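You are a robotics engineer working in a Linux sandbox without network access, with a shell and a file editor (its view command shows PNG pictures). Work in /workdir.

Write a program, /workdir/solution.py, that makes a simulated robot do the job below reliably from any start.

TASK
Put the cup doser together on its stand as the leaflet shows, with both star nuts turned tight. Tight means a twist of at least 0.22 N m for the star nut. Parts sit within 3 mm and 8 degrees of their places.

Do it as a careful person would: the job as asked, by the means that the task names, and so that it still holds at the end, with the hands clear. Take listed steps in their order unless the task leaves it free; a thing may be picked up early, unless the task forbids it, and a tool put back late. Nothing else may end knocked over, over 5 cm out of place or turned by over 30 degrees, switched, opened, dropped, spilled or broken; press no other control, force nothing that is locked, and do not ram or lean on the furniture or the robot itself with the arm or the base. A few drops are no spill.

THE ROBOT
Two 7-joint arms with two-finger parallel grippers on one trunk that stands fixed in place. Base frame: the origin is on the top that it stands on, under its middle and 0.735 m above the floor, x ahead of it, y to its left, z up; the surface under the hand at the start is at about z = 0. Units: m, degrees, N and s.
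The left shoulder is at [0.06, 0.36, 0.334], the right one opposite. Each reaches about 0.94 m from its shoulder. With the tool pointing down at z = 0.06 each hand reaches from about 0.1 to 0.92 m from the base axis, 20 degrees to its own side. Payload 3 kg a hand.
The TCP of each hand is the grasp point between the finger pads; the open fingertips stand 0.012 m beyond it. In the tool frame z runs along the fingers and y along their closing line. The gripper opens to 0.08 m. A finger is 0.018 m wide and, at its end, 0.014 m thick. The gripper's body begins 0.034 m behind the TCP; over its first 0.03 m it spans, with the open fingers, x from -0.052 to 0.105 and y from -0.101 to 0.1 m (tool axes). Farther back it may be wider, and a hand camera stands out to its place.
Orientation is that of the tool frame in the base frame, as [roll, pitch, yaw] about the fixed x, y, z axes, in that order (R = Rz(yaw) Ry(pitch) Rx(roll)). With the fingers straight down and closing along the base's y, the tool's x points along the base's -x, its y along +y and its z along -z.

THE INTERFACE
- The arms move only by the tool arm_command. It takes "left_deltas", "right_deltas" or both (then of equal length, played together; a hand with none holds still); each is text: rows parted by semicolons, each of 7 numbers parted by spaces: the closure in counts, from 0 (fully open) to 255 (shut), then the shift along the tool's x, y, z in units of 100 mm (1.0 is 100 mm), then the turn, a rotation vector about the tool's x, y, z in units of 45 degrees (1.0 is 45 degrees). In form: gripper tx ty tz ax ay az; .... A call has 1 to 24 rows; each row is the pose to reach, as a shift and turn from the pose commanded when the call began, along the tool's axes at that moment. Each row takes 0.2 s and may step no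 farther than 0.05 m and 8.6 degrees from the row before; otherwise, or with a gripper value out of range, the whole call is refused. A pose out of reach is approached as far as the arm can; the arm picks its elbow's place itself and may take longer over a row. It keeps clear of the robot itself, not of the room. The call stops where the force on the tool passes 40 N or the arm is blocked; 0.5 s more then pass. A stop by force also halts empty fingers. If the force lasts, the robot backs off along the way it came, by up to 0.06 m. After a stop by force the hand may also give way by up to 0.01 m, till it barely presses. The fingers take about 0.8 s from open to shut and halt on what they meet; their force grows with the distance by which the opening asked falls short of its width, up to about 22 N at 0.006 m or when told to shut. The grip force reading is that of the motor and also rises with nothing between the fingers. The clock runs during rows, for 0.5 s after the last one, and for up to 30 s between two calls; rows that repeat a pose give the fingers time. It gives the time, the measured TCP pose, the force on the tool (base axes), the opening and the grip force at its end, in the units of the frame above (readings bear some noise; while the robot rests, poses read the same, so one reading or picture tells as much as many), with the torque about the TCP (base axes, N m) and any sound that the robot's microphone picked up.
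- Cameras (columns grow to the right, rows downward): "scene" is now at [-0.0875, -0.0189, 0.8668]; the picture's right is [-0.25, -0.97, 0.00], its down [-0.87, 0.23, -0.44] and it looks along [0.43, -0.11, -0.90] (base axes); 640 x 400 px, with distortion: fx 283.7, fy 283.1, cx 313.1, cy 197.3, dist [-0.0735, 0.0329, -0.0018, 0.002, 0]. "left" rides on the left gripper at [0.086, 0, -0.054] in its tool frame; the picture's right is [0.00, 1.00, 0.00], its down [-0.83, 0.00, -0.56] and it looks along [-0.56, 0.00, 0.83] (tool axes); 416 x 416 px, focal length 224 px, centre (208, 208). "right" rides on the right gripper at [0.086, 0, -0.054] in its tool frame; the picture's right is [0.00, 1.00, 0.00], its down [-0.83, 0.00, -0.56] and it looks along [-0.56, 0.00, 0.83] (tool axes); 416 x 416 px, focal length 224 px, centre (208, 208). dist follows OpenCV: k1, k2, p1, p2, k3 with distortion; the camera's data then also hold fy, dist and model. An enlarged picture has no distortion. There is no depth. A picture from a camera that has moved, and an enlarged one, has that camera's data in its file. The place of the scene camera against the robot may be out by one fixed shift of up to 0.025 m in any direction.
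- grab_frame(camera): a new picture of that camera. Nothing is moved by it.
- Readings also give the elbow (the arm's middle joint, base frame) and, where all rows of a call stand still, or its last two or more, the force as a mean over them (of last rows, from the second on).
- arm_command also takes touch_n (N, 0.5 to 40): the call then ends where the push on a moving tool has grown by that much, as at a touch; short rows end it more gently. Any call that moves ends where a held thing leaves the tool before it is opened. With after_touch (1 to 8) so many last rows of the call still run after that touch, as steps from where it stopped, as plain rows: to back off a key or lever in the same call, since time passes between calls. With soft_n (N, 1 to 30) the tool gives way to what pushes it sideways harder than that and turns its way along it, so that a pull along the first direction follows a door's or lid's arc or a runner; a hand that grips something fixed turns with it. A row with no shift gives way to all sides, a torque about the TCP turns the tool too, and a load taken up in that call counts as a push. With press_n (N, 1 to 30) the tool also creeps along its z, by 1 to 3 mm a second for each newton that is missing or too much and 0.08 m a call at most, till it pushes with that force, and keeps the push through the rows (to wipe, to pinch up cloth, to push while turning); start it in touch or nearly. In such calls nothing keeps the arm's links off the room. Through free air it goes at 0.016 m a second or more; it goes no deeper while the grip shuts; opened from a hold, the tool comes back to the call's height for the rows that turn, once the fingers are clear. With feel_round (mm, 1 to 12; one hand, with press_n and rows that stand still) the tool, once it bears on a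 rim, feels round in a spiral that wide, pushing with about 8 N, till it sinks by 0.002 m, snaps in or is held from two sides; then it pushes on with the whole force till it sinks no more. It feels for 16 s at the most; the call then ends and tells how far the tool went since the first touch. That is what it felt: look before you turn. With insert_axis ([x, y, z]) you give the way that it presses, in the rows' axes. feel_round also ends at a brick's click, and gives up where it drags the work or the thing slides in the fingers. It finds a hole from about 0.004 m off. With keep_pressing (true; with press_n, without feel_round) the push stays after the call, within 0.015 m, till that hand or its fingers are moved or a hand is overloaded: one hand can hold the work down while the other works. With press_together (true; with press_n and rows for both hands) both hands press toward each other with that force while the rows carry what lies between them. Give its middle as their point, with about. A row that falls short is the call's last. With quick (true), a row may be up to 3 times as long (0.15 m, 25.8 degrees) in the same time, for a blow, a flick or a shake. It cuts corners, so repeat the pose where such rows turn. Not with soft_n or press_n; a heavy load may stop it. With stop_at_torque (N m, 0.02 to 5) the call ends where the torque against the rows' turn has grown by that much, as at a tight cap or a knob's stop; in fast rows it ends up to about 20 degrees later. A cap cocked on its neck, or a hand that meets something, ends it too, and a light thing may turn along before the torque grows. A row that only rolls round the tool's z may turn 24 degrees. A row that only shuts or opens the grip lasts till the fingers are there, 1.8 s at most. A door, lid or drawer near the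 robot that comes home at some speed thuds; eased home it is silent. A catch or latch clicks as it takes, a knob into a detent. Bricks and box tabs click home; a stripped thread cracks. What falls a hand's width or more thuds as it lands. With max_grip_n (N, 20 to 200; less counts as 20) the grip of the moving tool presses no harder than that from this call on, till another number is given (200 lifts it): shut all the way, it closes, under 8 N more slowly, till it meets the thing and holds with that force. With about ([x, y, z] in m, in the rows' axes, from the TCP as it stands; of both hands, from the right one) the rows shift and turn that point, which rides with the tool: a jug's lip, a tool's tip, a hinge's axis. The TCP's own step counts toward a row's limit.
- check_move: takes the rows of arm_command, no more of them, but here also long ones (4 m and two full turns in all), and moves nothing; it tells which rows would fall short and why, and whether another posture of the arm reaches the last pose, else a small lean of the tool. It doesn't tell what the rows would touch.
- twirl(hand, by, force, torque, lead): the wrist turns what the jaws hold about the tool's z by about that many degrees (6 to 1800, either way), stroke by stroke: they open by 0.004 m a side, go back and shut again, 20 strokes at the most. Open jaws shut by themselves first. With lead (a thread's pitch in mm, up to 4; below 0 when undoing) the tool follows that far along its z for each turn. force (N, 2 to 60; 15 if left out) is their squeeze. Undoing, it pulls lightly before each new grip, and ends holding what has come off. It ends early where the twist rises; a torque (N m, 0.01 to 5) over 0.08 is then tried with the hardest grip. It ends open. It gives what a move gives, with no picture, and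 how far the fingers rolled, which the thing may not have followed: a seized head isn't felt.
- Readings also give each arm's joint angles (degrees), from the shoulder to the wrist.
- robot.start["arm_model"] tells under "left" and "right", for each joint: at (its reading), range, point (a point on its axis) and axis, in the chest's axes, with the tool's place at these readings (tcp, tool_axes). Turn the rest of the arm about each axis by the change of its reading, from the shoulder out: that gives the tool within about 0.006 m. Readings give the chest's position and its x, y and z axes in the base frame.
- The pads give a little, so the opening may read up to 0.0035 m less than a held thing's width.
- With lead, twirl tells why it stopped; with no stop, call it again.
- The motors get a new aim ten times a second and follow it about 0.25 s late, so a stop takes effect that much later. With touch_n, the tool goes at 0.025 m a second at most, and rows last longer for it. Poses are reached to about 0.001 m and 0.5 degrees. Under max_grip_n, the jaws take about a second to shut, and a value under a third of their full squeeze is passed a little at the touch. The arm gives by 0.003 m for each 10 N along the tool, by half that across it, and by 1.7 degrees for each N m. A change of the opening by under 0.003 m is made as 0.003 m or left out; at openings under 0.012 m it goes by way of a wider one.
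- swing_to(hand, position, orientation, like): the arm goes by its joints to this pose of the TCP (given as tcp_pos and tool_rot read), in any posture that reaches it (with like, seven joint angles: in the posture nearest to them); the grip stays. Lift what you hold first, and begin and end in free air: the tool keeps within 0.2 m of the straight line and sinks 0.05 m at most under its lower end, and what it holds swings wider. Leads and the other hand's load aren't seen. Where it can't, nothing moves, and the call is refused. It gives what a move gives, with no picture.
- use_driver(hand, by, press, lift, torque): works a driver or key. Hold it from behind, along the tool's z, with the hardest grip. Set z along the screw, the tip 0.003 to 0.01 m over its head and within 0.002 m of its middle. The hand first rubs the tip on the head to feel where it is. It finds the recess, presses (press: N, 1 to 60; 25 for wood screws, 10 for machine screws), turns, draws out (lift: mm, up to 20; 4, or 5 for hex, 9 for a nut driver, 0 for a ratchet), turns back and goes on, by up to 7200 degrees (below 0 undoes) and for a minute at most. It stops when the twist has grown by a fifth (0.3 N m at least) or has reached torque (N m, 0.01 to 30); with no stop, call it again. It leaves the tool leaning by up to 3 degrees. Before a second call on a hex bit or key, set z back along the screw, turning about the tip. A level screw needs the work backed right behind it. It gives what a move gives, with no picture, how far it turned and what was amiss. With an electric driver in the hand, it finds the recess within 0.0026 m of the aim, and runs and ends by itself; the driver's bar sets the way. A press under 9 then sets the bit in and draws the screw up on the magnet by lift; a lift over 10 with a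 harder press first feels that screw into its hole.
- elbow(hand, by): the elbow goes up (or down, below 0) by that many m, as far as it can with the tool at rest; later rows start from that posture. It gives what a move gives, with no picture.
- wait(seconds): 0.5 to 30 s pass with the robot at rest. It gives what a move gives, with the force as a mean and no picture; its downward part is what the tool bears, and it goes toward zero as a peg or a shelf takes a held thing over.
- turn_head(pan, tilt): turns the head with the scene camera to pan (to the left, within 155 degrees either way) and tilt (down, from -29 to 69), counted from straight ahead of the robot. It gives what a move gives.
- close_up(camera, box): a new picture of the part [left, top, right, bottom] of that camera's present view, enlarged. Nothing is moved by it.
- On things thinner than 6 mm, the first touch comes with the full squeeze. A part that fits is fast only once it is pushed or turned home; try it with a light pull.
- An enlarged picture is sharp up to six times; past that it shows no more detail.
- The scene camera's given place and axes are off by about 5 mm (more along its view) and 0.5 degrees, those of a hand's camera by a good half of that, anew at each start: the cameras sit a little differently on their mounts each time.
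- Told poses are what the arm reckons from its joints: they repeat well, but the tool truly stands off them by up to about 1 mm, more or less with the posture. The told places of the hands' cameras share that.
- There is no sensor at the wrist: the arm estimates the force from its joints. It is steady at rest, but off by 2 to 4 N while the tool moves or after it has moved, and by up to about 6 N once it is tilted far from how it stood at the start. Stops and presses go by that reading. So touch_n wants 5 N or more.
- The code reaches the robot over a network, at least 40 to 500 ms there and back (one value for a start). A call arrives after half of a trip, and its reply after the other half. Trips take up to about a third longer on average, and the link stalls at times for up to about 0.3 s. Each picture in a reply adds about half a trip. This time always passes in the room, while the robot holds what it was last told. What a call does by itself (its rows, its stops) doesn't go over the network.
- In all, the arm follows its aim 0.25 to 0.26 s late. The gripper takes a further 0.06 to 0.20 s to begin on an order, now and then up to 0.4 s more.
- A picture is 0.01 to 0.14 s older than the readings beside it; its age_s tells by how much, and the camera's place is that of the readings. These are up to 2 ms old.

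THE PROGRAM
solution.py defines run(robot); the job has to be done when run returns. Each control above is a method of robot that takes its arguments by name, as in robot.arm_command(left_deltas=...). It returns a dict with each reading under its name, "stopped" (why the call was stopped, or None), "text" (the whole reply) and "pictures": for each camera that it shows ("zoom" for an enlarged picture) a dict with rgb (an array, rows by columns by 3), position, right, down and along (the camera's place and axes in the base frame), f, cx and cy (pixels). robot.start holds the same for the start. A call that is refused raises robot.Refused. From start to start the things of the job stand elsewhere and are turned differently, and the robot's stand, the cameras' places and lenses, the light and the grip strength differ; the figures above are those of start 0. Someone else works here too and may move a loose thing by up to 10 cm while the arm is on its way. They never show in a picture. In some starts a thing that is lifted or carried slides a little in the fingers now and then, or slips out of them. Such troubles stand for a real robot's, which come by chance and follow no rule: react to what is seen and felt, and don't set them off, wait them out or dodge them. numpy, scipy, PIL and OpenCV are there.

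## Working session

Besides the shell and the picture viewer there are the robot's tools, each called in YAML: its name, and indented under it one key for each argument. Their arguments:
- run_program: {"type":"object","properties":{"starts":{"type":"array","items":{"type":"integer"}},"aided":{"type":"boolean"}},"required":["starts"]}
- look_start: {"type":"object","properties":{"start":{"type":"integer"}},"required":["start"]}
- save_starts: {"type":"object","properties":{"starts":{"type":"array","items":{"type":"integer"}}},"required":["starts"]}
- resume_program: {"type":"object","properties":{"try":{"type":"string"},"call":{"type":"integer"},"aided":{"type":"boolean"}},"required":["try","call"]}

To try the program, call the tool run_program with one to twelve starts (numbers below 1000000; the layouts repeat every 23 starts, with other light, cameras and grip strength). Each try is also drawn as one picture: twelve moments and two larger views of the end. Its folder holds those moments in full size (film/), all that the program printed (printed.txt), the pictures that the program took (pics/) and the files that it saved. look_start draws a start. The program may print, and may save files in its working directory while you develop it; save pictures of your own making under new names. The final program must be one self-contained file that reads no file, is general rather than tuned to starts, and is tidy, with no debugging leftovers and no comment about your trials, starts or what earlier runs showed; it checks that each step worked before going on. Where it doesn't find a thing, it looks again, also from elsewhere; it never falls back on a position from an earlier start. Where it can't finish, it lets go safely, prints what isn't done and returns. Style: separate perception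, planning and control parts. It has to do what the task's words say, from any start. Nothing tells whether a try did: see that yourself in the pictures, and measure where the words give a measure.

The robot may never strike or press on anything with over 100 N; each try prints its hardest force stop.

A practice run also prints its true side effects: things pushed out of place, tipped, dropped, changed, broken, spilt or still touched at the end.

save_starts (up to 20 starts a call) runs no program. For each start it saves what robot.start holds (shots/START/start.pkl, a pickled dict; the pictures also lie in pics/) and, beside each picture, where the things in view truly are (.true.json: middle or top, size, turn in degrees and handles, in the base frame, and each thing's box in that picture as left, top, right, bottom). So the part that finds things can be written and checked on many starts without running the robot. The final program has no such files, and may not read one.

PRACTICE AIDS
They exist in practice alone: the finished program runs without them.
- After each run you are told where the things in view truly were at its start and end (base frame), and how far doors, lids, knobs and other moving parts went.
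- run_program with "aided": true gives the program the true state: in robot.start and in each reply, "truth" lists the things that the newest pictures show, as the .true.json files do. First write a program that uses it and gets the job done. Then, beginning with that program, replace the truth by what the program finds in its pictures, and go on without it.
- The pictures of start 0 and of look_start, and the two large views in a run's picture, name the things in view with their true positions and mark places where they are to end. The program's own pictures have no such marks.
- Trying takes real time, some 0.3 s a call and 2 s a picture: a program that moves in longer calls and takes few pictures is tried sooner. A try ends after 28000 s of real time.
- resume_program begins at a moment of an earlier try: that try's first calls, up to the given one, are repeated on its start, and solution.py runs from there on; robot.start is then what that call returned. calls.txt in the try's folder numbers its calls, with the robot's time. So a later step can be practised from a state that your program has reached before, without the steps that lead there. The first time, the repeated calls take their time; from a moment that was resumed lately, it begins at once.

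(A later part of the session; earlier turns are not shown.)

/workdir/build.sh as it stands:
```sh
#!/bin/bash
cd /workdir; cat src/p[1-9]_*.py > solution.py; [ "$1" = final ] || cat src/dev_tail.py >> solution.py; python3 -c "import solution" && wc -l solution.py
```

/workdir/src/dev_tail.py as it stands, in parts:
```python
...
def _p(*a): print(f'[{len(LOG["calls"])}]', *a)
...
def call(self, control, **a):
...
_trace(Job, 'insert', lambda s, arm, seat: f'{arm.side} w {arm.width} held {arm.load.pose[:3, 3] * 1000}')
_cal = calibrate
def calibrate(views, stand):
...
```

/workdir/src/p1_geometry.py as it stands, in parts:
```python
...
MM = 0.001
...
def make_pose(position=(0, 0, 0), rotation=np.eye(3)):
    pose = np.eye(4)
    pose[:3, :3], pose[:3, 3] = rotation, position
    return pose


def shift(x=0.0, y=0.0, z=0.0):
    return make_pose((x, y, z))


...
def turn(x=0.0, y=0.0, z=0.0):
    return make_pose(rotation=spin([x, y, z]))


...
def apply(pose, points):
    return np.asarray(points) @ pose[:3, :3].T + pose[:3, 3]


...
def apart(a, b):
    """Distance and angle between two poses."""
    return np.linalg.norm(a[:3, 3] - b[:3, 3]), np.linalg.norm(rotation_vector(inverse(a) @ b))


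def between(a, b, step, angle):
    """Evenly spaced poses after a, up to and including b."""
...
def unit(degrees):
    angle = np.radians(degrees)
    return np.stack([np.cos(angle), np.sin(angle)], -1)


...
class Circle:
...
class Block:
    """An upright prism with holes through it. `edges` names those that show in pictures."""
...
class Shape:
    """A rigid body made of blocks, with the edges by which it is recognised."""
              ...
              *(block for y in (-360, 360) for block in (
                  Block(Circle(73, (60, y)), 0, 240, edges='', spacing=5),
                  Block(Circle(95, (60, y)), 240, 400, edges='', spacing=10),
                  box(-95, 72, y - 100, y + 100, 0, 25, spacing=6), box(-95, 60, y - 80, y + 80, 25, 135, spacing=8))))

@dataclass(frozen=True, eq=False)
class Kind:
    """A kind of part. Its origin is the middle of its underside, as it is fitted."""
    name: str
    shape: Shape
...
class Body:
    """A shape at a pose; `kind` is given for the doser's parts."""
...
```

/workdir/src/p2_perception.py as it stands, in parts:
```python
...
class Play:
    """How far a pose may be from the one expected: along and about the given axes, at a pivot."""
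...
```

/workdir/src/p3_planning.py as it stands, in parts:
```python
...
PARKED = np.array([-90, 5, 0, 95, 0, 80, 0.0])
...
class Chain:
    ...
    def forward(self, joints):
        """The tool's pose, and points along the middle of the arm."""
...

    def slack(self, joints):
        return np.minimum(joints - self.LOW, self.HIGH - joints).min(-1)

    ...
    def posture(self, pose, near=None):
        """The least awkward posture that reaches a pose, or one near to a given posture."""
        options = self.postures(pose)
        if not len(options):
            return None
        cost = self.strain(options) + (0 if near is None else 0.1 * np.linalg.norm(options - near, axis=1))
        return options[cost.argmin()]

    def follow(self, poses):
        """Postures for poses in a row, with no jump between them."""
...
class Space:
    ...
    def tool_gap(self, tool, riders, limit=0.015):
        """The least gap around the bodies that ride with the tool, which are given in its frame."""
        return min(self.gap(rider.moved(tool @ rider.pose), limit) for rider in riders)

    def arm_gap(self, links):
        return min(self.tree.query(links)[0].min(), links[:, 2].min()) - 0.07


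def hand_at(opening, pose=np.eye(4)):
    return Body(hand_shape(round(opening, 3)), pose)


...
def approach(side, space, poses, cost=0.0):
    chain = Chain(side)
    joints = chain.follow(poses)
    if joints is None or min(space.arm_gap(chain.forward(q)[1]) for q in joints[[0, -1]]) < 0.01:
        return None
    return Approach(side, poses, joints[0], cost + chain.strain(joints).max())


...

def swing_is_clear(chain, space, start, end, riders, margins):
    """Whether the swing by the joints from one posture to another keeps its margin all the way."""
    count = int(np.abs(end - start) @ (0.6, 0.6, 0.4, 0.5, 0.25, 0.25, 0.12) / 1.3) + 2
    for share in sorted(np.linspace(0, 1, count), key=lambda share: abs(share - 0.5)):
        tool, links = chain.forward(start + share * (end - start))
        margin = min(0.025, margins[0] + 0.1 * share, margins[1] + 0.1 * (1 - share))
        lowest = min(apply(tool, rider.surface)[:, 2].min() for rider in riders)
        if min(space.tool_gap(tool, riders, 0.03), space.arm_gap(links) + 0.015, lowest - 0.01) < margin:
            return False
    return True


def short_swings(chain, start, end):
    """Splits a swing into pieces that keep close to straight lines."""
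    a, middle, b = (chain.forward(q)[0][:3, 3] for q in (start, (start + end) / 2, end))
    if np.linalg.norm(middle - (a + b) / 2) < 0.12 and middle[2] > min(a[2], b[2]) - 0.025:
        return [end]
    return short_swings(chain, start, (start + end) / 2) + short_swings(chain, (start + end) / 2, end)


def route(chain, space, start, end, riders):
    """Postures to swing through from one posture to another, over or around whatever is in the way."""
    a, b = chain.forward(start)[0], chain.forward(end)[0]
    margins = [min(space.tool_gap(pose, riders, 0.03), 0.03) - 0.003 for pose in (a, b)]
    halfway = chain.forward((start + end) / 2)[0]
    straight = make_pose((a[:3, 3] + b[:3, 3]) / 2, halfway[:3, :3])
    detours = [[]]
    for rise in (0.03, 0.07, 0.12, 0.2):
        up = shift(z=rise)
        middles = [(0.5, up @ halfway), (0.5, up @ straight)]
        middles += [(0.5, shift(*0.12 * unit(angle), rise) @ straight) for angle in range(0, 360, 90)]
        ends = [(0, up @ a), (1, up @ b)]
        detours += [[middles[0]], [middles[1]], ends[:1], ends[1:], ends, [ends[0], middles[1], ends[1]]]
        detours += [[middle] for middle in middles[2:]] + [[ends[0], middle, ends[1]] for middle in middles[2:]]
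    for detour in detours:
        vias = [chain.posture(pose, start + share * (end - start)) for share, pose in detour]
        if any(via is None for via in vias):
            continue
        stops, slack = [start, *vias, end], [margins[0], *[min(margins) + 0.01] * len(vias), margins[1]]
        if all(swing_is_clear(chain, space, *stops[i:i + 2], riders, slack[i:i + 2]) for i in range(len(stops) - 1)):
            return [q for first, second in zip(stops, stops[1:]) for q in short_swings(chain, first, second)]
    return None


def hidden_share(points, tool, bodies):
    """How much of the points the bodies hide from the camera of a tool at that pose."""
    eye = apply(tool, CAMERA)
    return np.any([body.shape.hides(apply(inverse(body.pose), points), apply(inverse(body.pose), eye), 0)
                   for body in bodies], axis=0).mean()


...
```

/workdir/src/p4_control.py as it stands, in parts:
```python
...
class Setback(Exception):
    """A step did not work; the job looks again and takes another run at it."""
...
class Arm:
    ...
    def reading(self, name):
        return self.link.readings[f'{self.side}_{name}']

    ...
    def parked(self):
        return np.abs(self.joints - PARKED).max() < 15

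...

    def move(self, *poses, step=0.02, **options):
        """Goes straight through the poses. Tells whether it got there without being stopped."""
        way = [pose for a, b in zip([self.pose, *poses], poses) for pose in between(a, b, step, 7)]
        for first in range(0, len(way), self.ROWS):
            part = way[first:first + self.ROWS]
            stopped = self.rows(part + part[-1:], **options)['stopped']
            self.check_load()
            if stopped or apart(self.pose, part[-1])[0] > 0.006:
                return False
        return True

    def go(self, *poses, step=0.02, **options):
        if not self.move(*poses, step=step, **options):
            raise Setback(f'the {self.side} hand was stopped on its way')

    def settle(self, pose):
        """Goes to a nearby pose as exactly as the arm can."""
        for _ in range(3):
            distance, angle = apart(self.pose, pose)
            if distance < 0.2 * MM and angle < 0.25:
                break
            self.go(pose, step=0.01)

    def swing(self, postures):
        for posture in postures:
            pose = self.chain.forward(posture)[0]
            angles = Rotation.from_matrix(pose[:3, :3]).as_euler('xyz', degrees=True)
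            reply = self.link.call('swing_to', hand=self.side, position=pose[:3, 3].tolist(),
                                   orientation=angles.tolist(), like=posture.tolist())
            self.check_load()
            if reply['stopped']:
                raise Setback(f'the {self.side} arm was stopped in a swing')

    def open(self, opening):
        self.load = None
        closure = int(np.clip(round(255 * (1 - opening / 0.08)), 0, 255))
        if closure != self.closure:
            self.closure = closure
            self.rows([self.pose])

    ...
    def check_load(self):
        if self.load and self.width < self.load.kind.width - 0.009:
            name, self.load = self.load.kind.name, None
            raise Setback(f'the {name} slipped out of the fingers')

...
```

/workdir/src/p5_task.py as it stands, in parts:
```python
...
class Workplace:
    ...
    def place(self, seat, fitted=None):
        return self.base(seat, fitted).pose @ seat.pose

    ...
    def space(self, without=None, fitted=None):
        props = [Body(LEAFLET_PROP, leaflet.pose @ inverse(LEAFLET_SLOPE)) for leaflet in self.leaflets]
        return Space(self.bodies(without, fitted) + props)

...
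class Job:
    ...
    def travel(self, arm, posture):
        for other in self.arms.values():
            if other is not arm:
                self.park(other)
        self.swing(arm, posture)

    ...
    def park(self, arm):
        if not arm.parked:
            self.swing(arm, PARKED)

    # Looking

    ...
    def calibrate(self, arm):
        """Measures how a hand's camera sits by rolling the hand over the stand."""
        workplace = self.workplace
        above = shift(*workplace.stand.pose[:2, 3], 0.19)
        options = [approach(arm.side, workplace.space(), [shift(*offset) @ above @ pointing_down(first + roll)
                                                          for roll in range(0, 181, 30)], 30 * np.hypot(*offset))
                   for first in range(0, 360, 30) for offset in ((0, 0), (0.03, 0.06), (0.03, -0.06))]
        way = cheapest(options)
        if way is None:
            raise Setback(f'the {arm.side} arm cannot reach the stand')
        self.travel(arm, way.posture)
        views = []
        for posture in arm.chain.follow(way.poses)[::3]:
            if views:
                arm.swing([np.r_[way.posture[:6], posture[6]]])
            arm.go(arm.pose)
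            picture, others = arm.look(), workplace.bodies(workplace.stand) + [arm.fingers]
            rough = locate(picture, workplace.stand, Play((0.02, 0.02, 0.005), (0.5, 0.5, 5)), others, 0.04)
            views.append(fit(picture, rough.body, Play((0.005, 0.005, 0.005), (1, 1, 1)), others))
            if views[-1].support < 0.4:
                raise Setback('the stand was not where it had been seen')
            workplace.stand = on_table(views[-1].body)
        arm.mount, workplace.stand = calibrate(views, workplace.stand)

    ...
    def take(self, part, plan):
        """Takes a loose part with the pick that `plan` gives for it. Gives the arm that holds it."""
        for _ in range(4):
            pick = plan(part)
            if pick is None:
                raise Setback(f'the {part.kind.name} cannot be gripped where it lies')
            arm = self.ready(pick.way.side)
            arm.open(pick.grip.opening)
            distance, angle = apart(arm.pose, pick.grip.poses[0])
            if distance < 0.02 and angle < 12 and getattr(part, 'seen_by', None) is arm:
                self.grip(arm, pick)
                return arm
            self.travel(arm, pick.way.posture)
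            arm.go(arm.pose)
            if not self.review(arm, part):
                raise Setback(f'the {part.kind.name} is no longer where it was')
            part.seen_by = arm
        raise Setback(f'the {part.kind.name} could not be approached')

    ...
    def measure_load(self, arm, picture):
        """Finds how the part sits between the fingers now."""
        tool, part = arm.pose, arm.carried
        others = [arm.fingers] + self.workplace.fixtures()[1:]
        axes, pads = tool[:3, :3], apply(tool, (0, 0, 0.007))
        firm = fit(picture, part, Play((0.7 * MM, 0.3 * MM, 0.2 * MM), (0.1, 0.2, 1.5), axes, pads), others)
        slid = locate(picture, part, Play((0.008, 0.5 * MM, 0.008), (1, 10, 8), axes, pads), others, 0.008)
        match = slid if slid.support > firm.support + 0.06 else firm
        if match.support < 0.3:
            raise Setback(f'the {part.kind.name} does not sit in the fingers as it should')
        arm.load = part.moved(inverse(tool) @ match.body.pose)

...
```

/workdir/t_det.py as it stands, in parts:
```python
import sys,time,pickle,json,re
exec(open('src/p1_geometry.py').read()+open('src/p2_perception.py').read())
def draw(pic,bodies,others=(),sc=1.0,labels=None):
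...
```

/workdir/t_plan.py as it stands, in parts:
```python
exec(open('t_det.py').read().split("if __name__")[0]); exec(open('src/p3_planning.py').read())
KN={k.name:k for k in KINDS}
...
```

```bash
cd /workdir && python3 - <<'E'
s=open('src/p1_geometry.py').read()
s=s.replace('''Block(Circle(73, (60, y)), 0, 240, edges='', spacing=5),
                  Block(Circle(95, (60, y)), 240, 400, edges='', spacing=10),''','''Block(Circle(80, (60, y)), 0, 250, edges='', spacing=5),
                  *(Block(Circle(78, (x, y)), 250, 420, edges='', spacing=10) for x in (60, 112, 165)),''')
open('src/p1_geometry.py','w').write(s)
s=open('src/p3_planning.py').read()
i=s.index("def short_swings"); j=s.index("def route(")
s=s[:i]+s[j:]
s=s.replace("return [q for first, second in zip(stops, stops[1:]) for q in short_swings(chain, first, second)]","return stops[1:]")
s=s.replace('''    def slack(self, joints):''','''    def swing(self, start, end, step, angle):
        """The tool's poses after the start of a swing by the joints, easing in and out."""
        poses = [self.forward(joints)[0] for joints in np.linspace(start, end, 25)]
        rows = np.cumsum([0] + [max(np.divide(apart(a, b), (step, angle))) + 1e-6 for a, b in zip(poses, poses[1:])])
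        speeds = np.r_[0.3, 0.65, np.ones(max(0, int(np.ceil(rows[-1] - 1.9)))), 0.65, 0.3]
        shares = np.interp(np.cumsum(speeds) / speeds.sum() * rows[-1], rows, np.linspace(0, 1, 25))
        return [self.forward(start + share * (end - start))[0] for share in shares]

    def slack(self, joints):''')
open('src/p3_planning.py','w').write(s)
s=open('src/p4_control.py').read()
i=s.index("    def move(self"); j=s.index("    def go(self")
s=s[:i]+'''    def follow(self, way, **options):
        """Passes through poses, one to a row. Tells whether it got to the last without being stopped."""
        for first in range(0, len(way), self.ROWS):
            part = way[first:first + self.ROWS]
            stopped = self.rows(part + part[-1:], **options)['stopped']
            self.check_load()
            distance, angle = apart(self.pose, part[-1])
            if stopped or distance > 0.006 or angle > 2.5:
                return False
        return True

    def move(self, *poses, step=0.02, **options):
        """Goes along straight lines through the poses."""
        return self.follow([pose for a, b in zip([self.pose, *poses], poses) for pose in between(a, b, step, 7)], **options)

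'''+s[j:]
i=s.index("    def swing(self"); j=s.index("    def open(self")
s=s[:i]+'''    def swing(self, stops):
        """Takes the tool along the path of a swing by the joints through the stops."""
        way = [pose for start, end in zip([self.joints, *stops], stops) for pose in self.chain.swing(start, end, 0.04, 7.5)]
        if not self.follow(way):
            raise Setback(f'the {self.side} arm was stopped on its way')
        if np.linalg.norm(self.chain.forward(self.joints)[1][0] - self.chain.forward(stops[-1])[1][0]) > 0.12:
            self.straighten(stops[-1])

    def straighten(self, posture):
        """Brings the elbow back to where a posture has it, with the tool in its place."""
        self.link.call('swing_to', hand=self.side, position=self.reading('tcp_pos'),
                       orientation=self.reading('tool_rot'), like=posture.tolist())
        self.check_load()

'''+s[j:]
s=s.replace("return np.abs(self.joints - PARKED).max() < 15","return apart(self.pose, self.chain.forward(PARKED)[0])[0] < 0.03")
open('src/p4_control.py','w').write(s)
s=open('src/p5_task.py').read()
s=s.replace('''        for posture in arm.chain.follow(way.poses)[::3]:
            if views:
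                arm.swing([np.r_[way.posture[:6], posture[6]]])
            arm.go(arm.pose)
''','''        for pose in way.poses[::3]:
            arm.settle(pose)
''')
s=s.replace('''            self.travel(arm, pick.way.posture)
            arm.go(arm.pose)
''','''            self.travel(arm, pick.way.posture)
''').replace('''        self.travel(arm, way.posture)
        arm.go(arm.pose)
''','''        self.travel(arm, way.posture)
''')
s=s.replace("Play((0.7 * MM, 0.3 * MM, 0.2 * MM), (0.1, 0.2, 1.5), axes, pads)","Play((1 * MM, 1.5 * MM, 0.25 * MM), (0.15, 0.25, 1.5), axes, pads)").replace("Play((0.008, 0.5 * MM, 0.008)","Play((0.008, 1.5 * MM, 0.008)")
open('src/p5_task.py','w').write(s)
s=open('src/dev_tail.py').read()
s=s.replace("_cal = calibrate","""_sw = Arm.swing
def swing(self, stops):
    try: _sw(self, stops)
    finally: _p('  swung', self.side, len(stops), self.joints, 'dq', (self.joints - stops[-1]).round(), 'elbow off %.3f' % np.linalg.norm(self.chain.forward(self.joints)[1][0] - self.chain.forward(stops[-1])[1][0]), 'err %.4f %.2f' % apart(self.pose, self.chain.forward(stops[-1])[0]))
Arm.swing = swing
_cal = calibrate""")
open('src/dev_tail.py','w').write(s)
E
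./build.sh
```

```text
1703 solution.py
```

run_program:
  starts: [8]

```text
start 8: the program ran to its end; ended at 188 s after 63 calls; force stops 0; side effects: doser liner is still touched; picture: runs/013_start8/film.png
truly, at the start (base frame, m): thrust ring middle [0.197, -0.015, 0.005], turned -102.0 degrees; cup disc middle [0.427, 0.187, 0.013], turned -55.0 degrees; dose spacer middle [0.324, -0.519, 0.007], turned 55.0 degrees; liner disc middle [0.393, -0.39, 0.013], turned -87.0 degrees; dosing cup middle [0.128, -0.026, 0.019], turned -72.0 degrees; cup liner middle [0.272, -0.339, 0.02], turned 39.0 degrees; dosing cup middle [0.216, -0.113, 0.019], turned 24.0 degrees; dosing cup middle [0.292, 0.347, 0.019], turned 155.0 degrees; cup liner middle [0.333, -0.251, 0.02], turned 175.0 degrees; dosing cup middle [0.106, 0.069, 0.019], turned 88.0 degrees; cup liner middle [0.594, -0.514, 0.02], turned 72.0 degrees; dosing cup middle [0.49, 0.418, 0.019], turned 13.0 degrees; cup liner middle [0.472, -0.512, 0.02], turned -131.0 degrees; dosing cup middle [0.368, 0.409, 0.019], turned -130.0 degrees; cup liner middle [0.473, -0.634, 0.02], turned -45.0 degrees; post sleeve middle [0.656, -0.376, 0.036], turned 76.0 degrees
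truly, at the end (base frame, m): thrust ring middle [0.197, -0.015, 0.005], turned -102.0 degrees; cup disc middle [0.427, 0.187, 0.013], turned -55.0 degrees; liner disc middle [0.393, -0.39, 0.013], turned -87.0 degrees; dosing cup middle [0.128, -0.026, 0.019], turned -72.0 degrees; cup liner middle [0.061, 0.944, 0.426], turned -106.0 degrees; dosing cup middle [0.216, -0.113, 0.019], turned 24.0 degrees; cup liner middle [0.145, -0.569, 0.02], turned -171.0 degrees; dosing cup middle [0.292, 0.347, 0.019], turned 155.0 degrees; cup liner middle [0.333, -0.251, 0.02], turned 175.0 degrees; dosing cup middle [0.106, 0.069, 0.019], turned 88.0 degrees; cup liner middle [0.594, -0.514, 0.02], turned 72.0 degrees; dosing cup middle [0.49, 0.418, 0.019], turned 13.0 degrees; cup liner middle [0.472, -0.512, 0.02], turned -131.0 degrees; dosing cup middle [0.368, 0.409, 0.019], turned -130.0 degrees; cup liner middle [0.473, -0.634, 0.02], turned -45.0 degrees; post sleeve middle [0.656, -0.376, 0.036], turned 76.0 degrees
-0.01]
[45]   fit p14 calibrate stand sup 0.71 shown 1.00 d [ 0.01 -0.   -0.01] r [ 0.   -0.02  0.01]
[45] calibrated [ 1.5105 -1.51   -1.7979] [-0.1498 -0.0595  0.1051] [ 0.3915 -0.0908  0.    ] -90.31700494896407
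[47]   swung right 1 [-33.2 -23.6 -18.2 155.6 -14.6  67.2 -10.7] dq [ 19.  -1. -19.  -1.  -7.   2.   6.] elbow off 0.043 err 0.0004 0.36
[48] clear_ahead [('thrust ring', [0.197, -0.014]), ('cup disc', [0.426, 0.189]), ('liner disc', [0.394, -0.39]), ('cup liner', [0.475, -0.513]), ('cup liner', [0.597, -0.514]), ('cup liner', [0.274, -0.339]), ('scraper', [0.596, 0.206]), ('cup liner', [0.334, -0.251]), ('post sleeve', [0.659, -0.375]), ('dosing cup', [0.106, 0.069]), ('dosing cup', [0.128, -0.026]), ('star nut', [0.208, -0.209]), ('star nut', [0.53, -0.211]), ('dosing cup', [0.367, 0.411]), ('dosing cup', [0.217, -0.114]), ('dosing cup', [0.291, 0.348]), ('dosing cup', [0.489, 0.421]), ('dose spacer', [0.326, -0.519]), ('cup liner', [0.146, -0.569]), ('cup liner', [0.475, -0.636])] t=138.9 real=122 cpu=32
[48] relocate cup liner [ 0.2736 -0.3395] t=138.9 real=123 cpu=32
[50]   swung right 1 [-52.9   6.2 -39.5  95.1   4.3  80.2  -2.8] dq [ 37.   1. -40.   0.   4.   0.  -3.] elbow off 0.017 err 0.0018 0.42
[53]   swung left 2 [ 44.6  45.5  29.5  94.6 -13.6  35.9 -46.5] dq [-10.   3.  12.  -0. -14.   0.   8.] elbow off 0.035 err 0.0004 0.36
[54]   locate p16 review cup liner sup 0.77 shown 1.00 col 0.97 d [-1.17 -0.31 -1.16] r [-0.04  0.23 -4.53]
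[54]   locate p16 review dose spacer sup 0.90 shown 1.00 col 0.77 d [ 0.09 -0.93 -1.26] r [-0.07  0.02 -4.63]
[54] grip left cup liner [ 0.2724 -0.3398] cost 2.8 tilt 15 q [ 44.6  45.5  29.5  94.6 -13.6  35.9 -46.5] t=160.4 real=138 cpu=34
[56]   locate p17 grip cup liner sup 0.76 shown 1.00 col 0.98 d [0.4  0.81 0.06] r [ 0.49 -0.24 -0.29]
[60]   fit p18 measure_load cup liner sup 0.81 shown 0.86 col 0.99 d [-0.04 -0.92  0.43] r [0.45 0.03 0.94]
[60]   locate p18 measure_load cup liner sup 0.80 shown 0.86 col 0.99 d [ 0.17 -0.56  0.54] r [ 0.7  -0.03  1.05]
Not finished: no clear way for the left arm. Still to be fitted: post sleeve, thrust ring, cup disc, dosing cup, dosing cup, dosing cup, dosing cup, dosing cup, dosing cup, dose spacer, liner disc, cup liner, cup liner, cup liner, cup liner, cup liner, cup liner, scraper, star nut, star nut.
[63]   swung left 2 [-41.3   7.8 -52.2  95.    6.1  80.4  -4.3] dq [ 49.   3. -52.   0.   6.   0.  -4.] elbow off 0.027 err 0.0007 0.17
[63] END real 166 cpu 36
```

```bash
cd /workdir && python3 - <<'E'
s=open('src/p1_geometry.py').read()
s=s.replace('''                  *(Block(Circle(78, (x, y)), 250, 420, edges='', spacing=10) for x in (60, 112, 165)),
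''','''                  Block(Circle(78, (60, y)), 250, 420, edges='', spacing=10),
''')
s=s.replace('''

@dataclass(frozen=True, eq=False)
class Kind''','''
# A shoulder's housing, with the margin that the robot keeps from it. It turns with the arm's first joint.
SHOULDER = Shape(*(Block(Circle(78, (0, y)), 250, 420, edges='', spacing=10) for y in (-105, -52, 52, 105)))


@dataclass(frozen=True, eq=False)
class Kind''')
open('src/p1_geometry.py','w').write(s)
s=open('src/p3_planning.py').read()
i=s.index("def swing_is_clear"); j=s.index("def hidden_share")
s=s[:i]+'''def clearance(chain, space, joints, riders):
    tool, links = chain.forward(joints)
    lowest = min(apply(tool, rider.surface)[:, 2].min() for rider in riders)
    return min(space.tool_gap(tool, riders, 0.03), space.arm_gap(links) + 0.015, lowest - 0.01)


def detours(a, halfway, b):
    """Lists of poses to go by between two others, each with how far along the way it lies; the shortest first."""
    straight = make_pose((a[:3, 3] + b[:3, 3]) / 2, halfway[:3, :3])
    yield []
    for rise in (0.03, 0.07, 0.12, 0.2):
        up = shift(z=rise)
        first, last = (0, up @ a), (1, up @ b)
        middles = [(0.5, up @ halfway), (0.5, up @ straight)]
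        yield from ([middles[0]], [middles[1]], [first], [last], [first, last], [first, middles[1], last])
        for angle in range(0, 360, 60):
            aside = shift(*0.1 * unit(angle), rise)
            yield from ([(0.5, aside @ straight)], [(0, aside @ a)], [(1, aside @ b)], [first, (0.5, aside @ straight), last])


def route(chain, space, start, end, riders):
    """Postures to swing through from one posture to another, over or around whatever is in the way."""
    ends = [(chain.forward(joints)[0], clearance(chain, space, joints, riders) - 3 * MM) for joints in (start, end)]

    def clear(first, second, margin):
        count = int(np.abs(second - first) @ (0.6, 0.6, 0.4, 0.5, 0.25, 0.25, 0.12) / 1.3) + 2
        for share in sorted(np.linspace(0, 1, count), key=lambda share: abs(share - 0.5)):
            joints = first + share * (second - first)
            tool = chain.forward(joints)[0]
            needed = min(margin, *(gap + 0.12 * apart(tool, pose)[0] for pose, gap in ends))
            if clearance(chain, space, joints, riders) < needed:
                return False
        return True

    for margin in (0.025, 0.012):
        for detour in detours(ends[0][0], chain.forward((start + end) / 2)[0], ends[1][0]):
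            stops = [start, *(chain.posture(pose, start + share * (end - start)) for share, pose in detour), end]
            if all(stop is not None for stop in stops) and all(clear(*pair, margin) for pair in zip(stops, stops[1:])):
                return stops[1:]
    return None


'''+s[j:]
s=s.replace('''    def slack(self, joints):''','''    def housing(self, joints):
        return Body(SHOULDER, shift(*self.shoulder[:2]) @ turn(z=joints[0] * self.signs[0]))

    def slack(self, joints):''')
open('src/p3_planning.py','w').write(s)
E
grep -n "space(" src/p5_task.py; grep -n "swung" runs/013_start8/printed.txt
```

```text
41:    def space(self, without=None, fitted=None):
103:        space = self.workplace.space(part, fitted)
115:        space = self.workplace.space(part)
123:        space = workplace.space(fitted=fitted)
169:        stops = route(arm.chain, self.workplace.space(), arm.joints, posture, arm.riders)
214:            space, bodies = workplace.space(), workplace.bodies()
234:        options = [approach(arm.side, workplace.space(), [shift(*offset) @ above @ pointing_down(first + roll)
348:                if not grips(part, workplace.space(part, workplace.fitted_before(seat))) and self.planner.any_pick(part):
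399:        way = self.planner.fitting(arm, seat, arm.load.pose, workplace.space())
1:[3]   swung left 1 [-47.5   6.9 -45.2  94.8   4.7  80.3  -3.4] dq [ 42.   2. -45.  -0.   5.   0.  -3.] elbow off 0.021 err 0.0007 0.36
2:[5]   swung right 1 [-47.3   6.7 -45.3  95.    4.8  80.2  -3.2] dq [ 43.   2. -45.   0.   5.   0.  -3.] elbow off 0.021 err 0.0014 0.10
4:[17]   swung left 3 [  23.1   20.4   32.8  117.4  -14.6   46.6 -115.3] dq [-30.   3.  32.  -1. -14.   2.  10.] elbow off 0.052 err 0.0010 0.55
13:[31]   swung left 2 [-38.3   8.2 -55.4  95.    6.7  80.3  -4.8] dq [ 52.   3. -55.   0.   7.   0.  -5.] elbow off 0.030 err 0.0010 0.24
14:[33]   swung right 1 [ 19.7  -6.9  20.  150.3   3.7  36.2  36.6] dq [-14.  -0.  15.  -0.   3.  -0.  -2.] elbow off 0.010 err 0.0011 0.14
22:[47]   swung right 1 [-33.2 -23.6 -18.2 155.6 -14.6  67.2 -10.7] dq [ 19.  -1. -19.  -1.  -7.   2.   6.] elbow off 0.043 err 0.0004 0.36
25:[50]   swung right 1 [-52.9   6.2 -39.5  95.1   4.3  80.2  -2.8] dq [ 37.   1. -40.   0.   4.   0.  -3.] elbow off 0.017 err 0.0018 0.42
26:[53]   swung left 2 [ 44.6  45.5  29.5  94.6 -13.6  35.9 -46.5] dq [-10.   3.  12.  -0. -14.   0.   8.] elbow off 0.035 err 0.0004 0.36
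34:[63]   swung left 2 [-41.3   7.8 -52.2  95.    6.1  80.4  -4.3] dq [ 49.   3. -52.   0.   6.   0.  -4.] elbow off 0.027 err 0.0007 0.17
```

```bash
cd /workdir && python3 - <<'E'
s=open('src/p1_geometry.py').read()
i=s.index("\n# A shoulder's housing"); j=s.index("\n\n@dataclass(frozen=True, eq=False)\nclass Kind")
s=s[:i]+s[j:]
s=s.replace('''Block(Circle(80, (60, y)), 0, 250, edges='', spacing=5),
                  Block(Circle(78, (60, y)), 250, 420, edges='', spacing=10),''','''Block(Circle(80, (60, y)), 0, 420, edges='', spacing=6),''')
open('src/p1_geometry.py','w').write(s)
s=open('src/p3_planning.py').read()
i=s.index("    def housing("); j=s.index("    def slack(")
s=s[:i]+s[j:]
i=s.index("    def arm_gap("); j=s.index("def hand_at(")
s=s[:i]+'''    def arm_gap(self, chain, joints):
        """The least gap around an arm's links, also to the shoulder of the other arm as it is parked."""
        tool, links = chain.forward(joints)
        wrist = apply(tool, [(0, 0.07, -0.09), (0, -0.07, -0.09), (0, 0, -0.16), (0, 0, -0.22), (0, 0, -0.28)])
        offsets = np.vstack([links, wrist]) - chain.shoulder * (1, -1, 1)
        offsets[:, 0] -= np.clip(offsets[:, 0], -0.105, 0.105)
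        return min(self.tree.query(links)[0].min() - 0.075, links[:, 2].min() - 0.08,
                   np.linalg.norm(offsets, axis=1).min() - 0.126)


'''+s[j:]
s=s.replace("min(space.arm_gap(chain.forward(q)[1]) for q in joints[[0, -1]]) < 0.01:","min(space.arm_gap(chain, posture) for posture in joints) < 0:")
s=s.replace('''    tool, links = chain.forward(joints)
    lowest = min(''','''    tool = chain.forward(joints)[0]
    lowest = min(''').replace("space.arm_gap(links) + 0.015,","space.arm_gap(chain, joints) + 0.02,")
open('src/p3_planning.py','w').write(s)
s=open('src/p5_task.py').read()
s=s.replace('''            self.swing(arm, PARKED)
''','''            self.swing(arm, PARKED)
            arm.straighten(PARKED)
''')
open('src/p5_task.py','w').write(s)
s=open('src/dev_tail.py').read()
s=s.replace("_cal = calibrate","""_route = route
def route(chain, space, start, end, riders):
    t = time.process_time(); r = _route(chain, space, start, end, riders)
    if r is None or time.process_time() - t > 3:
        _p('  ROUTE', r is not None, round(time.process_time() - t, 1), start, end, [round(clearance(chain, space, q, riders), 4) for q in (start, end)])
    return r
_st = Arm.straighten
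def straighten(self, q):
    _st(self, q); _p('  straightened', self.joints)
Arm.straighten = straighten
_cal = calibrate""")
open('src/dev_tail.py','w').write(s)
E
./build.sh
```

```text
1725 solution.py
```

run_program:
  starts: [8]

```text
start 8: the program ran to its end; ended at 4360 s after 1263 calls; force stops 0; side effects: none; picture: runs/014_start8/film.png
truly, at the start (base frame, m): thrust ring middle [0.197, -0.015, 0.005], turned -102.0 degrees; cup disc middle [0.427, 0.187, 0.013], turned -55.0 degrees; dose spacer middle [0.324, -0.519, 0.007], turned 55.0 degrees; liner disc middle [0.393, -0.39, 0.013], turned -87.0 degrees; dosing cup middle [0.128, -0.026, 0.019], turned -72.0 degrees; cup liner middle [0.272, -0.339, 0.02], turned 39.0 degrees; dosing cup middle [0.216, -0.113, 0.019], turned 24.0 degrees; dosing cup middle [0.292, 0.347, 0.019], turned 155.0 degrees; cup liner middle [0.333, -0.251, 0.02], turned 175.0 degrees; dosing cup middle [0.106, 0.069, 0.019], turned 88.0 degrees; cup liner middle [0.594, -0.514, 0.02], turned 72.0 degrees; dosing cup middle [0.49, 0.418, 0.019], turned 13.0 degrees; cup liner middle [0.472, -0.512, 0.02], turned -131.0 degrees; dosing cup middle [0.368, 0.409, 0.019], turned -130.0 degrees; cup liner middle [0.473, -0.634, 0.02], turned -45.0 degrees; post sleeve middle [0.656, -0.376, 0.036], turned 76.0 degrees
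truly, at the end (base frame, m): cup disc middle [0.39, -0.09, 0.039], turned -87.0 degrees; liner disc middle [0.39, -0.09, 0.079], turned -30.0 degrees; dosing cup middle [0.344, -0.12, 0.037], turned 44.0 degrees; cup liner middle [0.272, -0.339, 0.02], turned 39.0 degrees; dosing cup middle [0.388, -0.035, 0.037], turned -103.0 degrees; dosing cup middle [0.393, -0.145, 0.037], turned 107.0 degrees; cup liner middle [0.333, -0.251, 0.02], turned 175.0 degrees; cup liner middle [0.594, -0.514, 0.02], turned 72.0 degrees; dosing cup middle [0.436, -0.061, 0.037], turned 108.0 degrees; cup liner middle [0.472, -0.512, 0.02], turned -131.0 degrees; dosing cup middle [0.341, -0.064, 0.037], turned 108.0 degrees; cup liner middle [0.473, -0.634, 0.02], turned -45.0 degrees; post sleeve middle [0.39, -0.201, 0.048], turned 90.0 degrees; leaf scraper middle [0.596, 0.235, 0.01], turned -93.0 degrees; star nut middle [0.528, -0.212, 0.011], turned 107.0 degrees; star nut middle [0.207, -0.207, 0.011], turned 125.0 degrees
 elbow off 0.007 err 0.0026 0.33
[1223]   straightened [-84.3   4.4  -6.1  95.7   0.4  79.6  -0.3]
[1224]   swung left 1 [-60.4  10.8  21.  118.7  -7.2  71.1  -5.6] dq [-28.   1.  29.   0.  -5.   0.   4.] elbow off 0.026 err 0.0005 0.22
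[1226]   swung left 1 [-82.1   5.1  -8.3  94.7   0.7  80.1  -0.4] dq [ 8.  0. -8. -0.  1.  0. -0.] elbow off 0.003 err 0.0019 0.14
[1227]   straightened [-82.1   5.1  -8.2  94.7   0.7  80.1  -0.4]
[1235] take_stock  t=4222.6 real=3978 cpu=1149
[1236]   swung right 1 [-65.5 -23.4  14.7 156.2  -2.   65.1 -21.8] dq [-14.  -1.  14.   0.   6.  -0.  -5.] elbow off 0.032 err 0.0007 0.19
[1238]   swung right 1 [-82.7   5.1  -7.7  94.8   0.9  80.1  -0.8] dq [ 7.  0. -8. -0.  1.  0. -1.] elbow off 0.003 err 0.0011 0.30
[1239]   straightened [-82.7   5.   -7.7  94.9   0.8  80.1  -0.8]
[1240]   swung left 1 [-64.  -26.6  15.3 158.7  -0.3  65.8 -21. ] dq [-14.  -1.  14.   0.   6.  -0.  -6.] elbow off 0.037 err 0.0007 0.22
[1243]   swung left 1 [  29.4  -22.5   43.1  156.6   22.9   42.4 -127.2] dq [-41.  -6.  44.  -1.  23.   3. -17.] elbow off 0.088 err 0.0015 0.28
[1245]   swung left 1 [ 22.6   9.7  59.6 131.9 -12.2  44.1 -59.3] dq [-60.   5.  61.  -0. -12.   1.   9.] elbow off 0.046 err 0.0011 0.28
[1249]   swung left 1 [-58.1   5.9 -33.6  95.    3.2  80.1  -2.4] dq [ 32.   1. -34.   0.   3.   0.  -2.] elbow off 0.015 err 0.0007 0.33
[1250]   straightened [-86.7   4.9  -3.4  95.1   0.1  80.   -0.3]
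[1253]   swung right 1 [ 14.   12.8  68.4 132.  -17.   44.4 -56. ] dq [-69.   8.  69.  -0. -17.   1.  12.] elbow off 0.065 err 0.0006 0.17
[1256]   swung right 2 [-44.9  15.6   1.1 111.1  -5.1  73.1 -11.6] dq [-5.  0.  6.  0. -1.  0.  1.] elbow off 0.007 err 0.0011 0.30
[1258]   swung right 1 [-66.9   5.1 -24.4  95.3   2.4  80.   -1.5] dq [ 23.   0. -24.   0.   2.   0.  -2.] elbow off 0.009 err 0.0017 0.22
[1259]   straightened [-78.9   4.8 -11.8  95.4   1.2  80.   -0.7]
[1260]   swung left 1 [-60.   10.8  20.6 118.4  -7.1  71.5  -5.5] dq [-28.   1.  29.  -0.  -5.   1.   4.] elbow off 0.026 err 0.0014 0.16
Trying again: no liner disc was found.
Not finished: the liner disc could not be fitted. Still to be fitted: liner disc, cup liner, cup liner, cup liner, cup liner, cup liner, cup liner, scraper, star nut, star nut.
[1262]   swung left 1 [-81.8   5.3  -8.7  94.7   0.9  80.   -0.6] dq [ 8.  0. -9. -0.  1.  0. -1.] elbow off 0.004 err 0.0015 0.14
[1263]   straightened [-81.8   5.3  -8.7  94.8   0.9  79.9  -0.6]
[1263] END real 4098 cpu 1195
```

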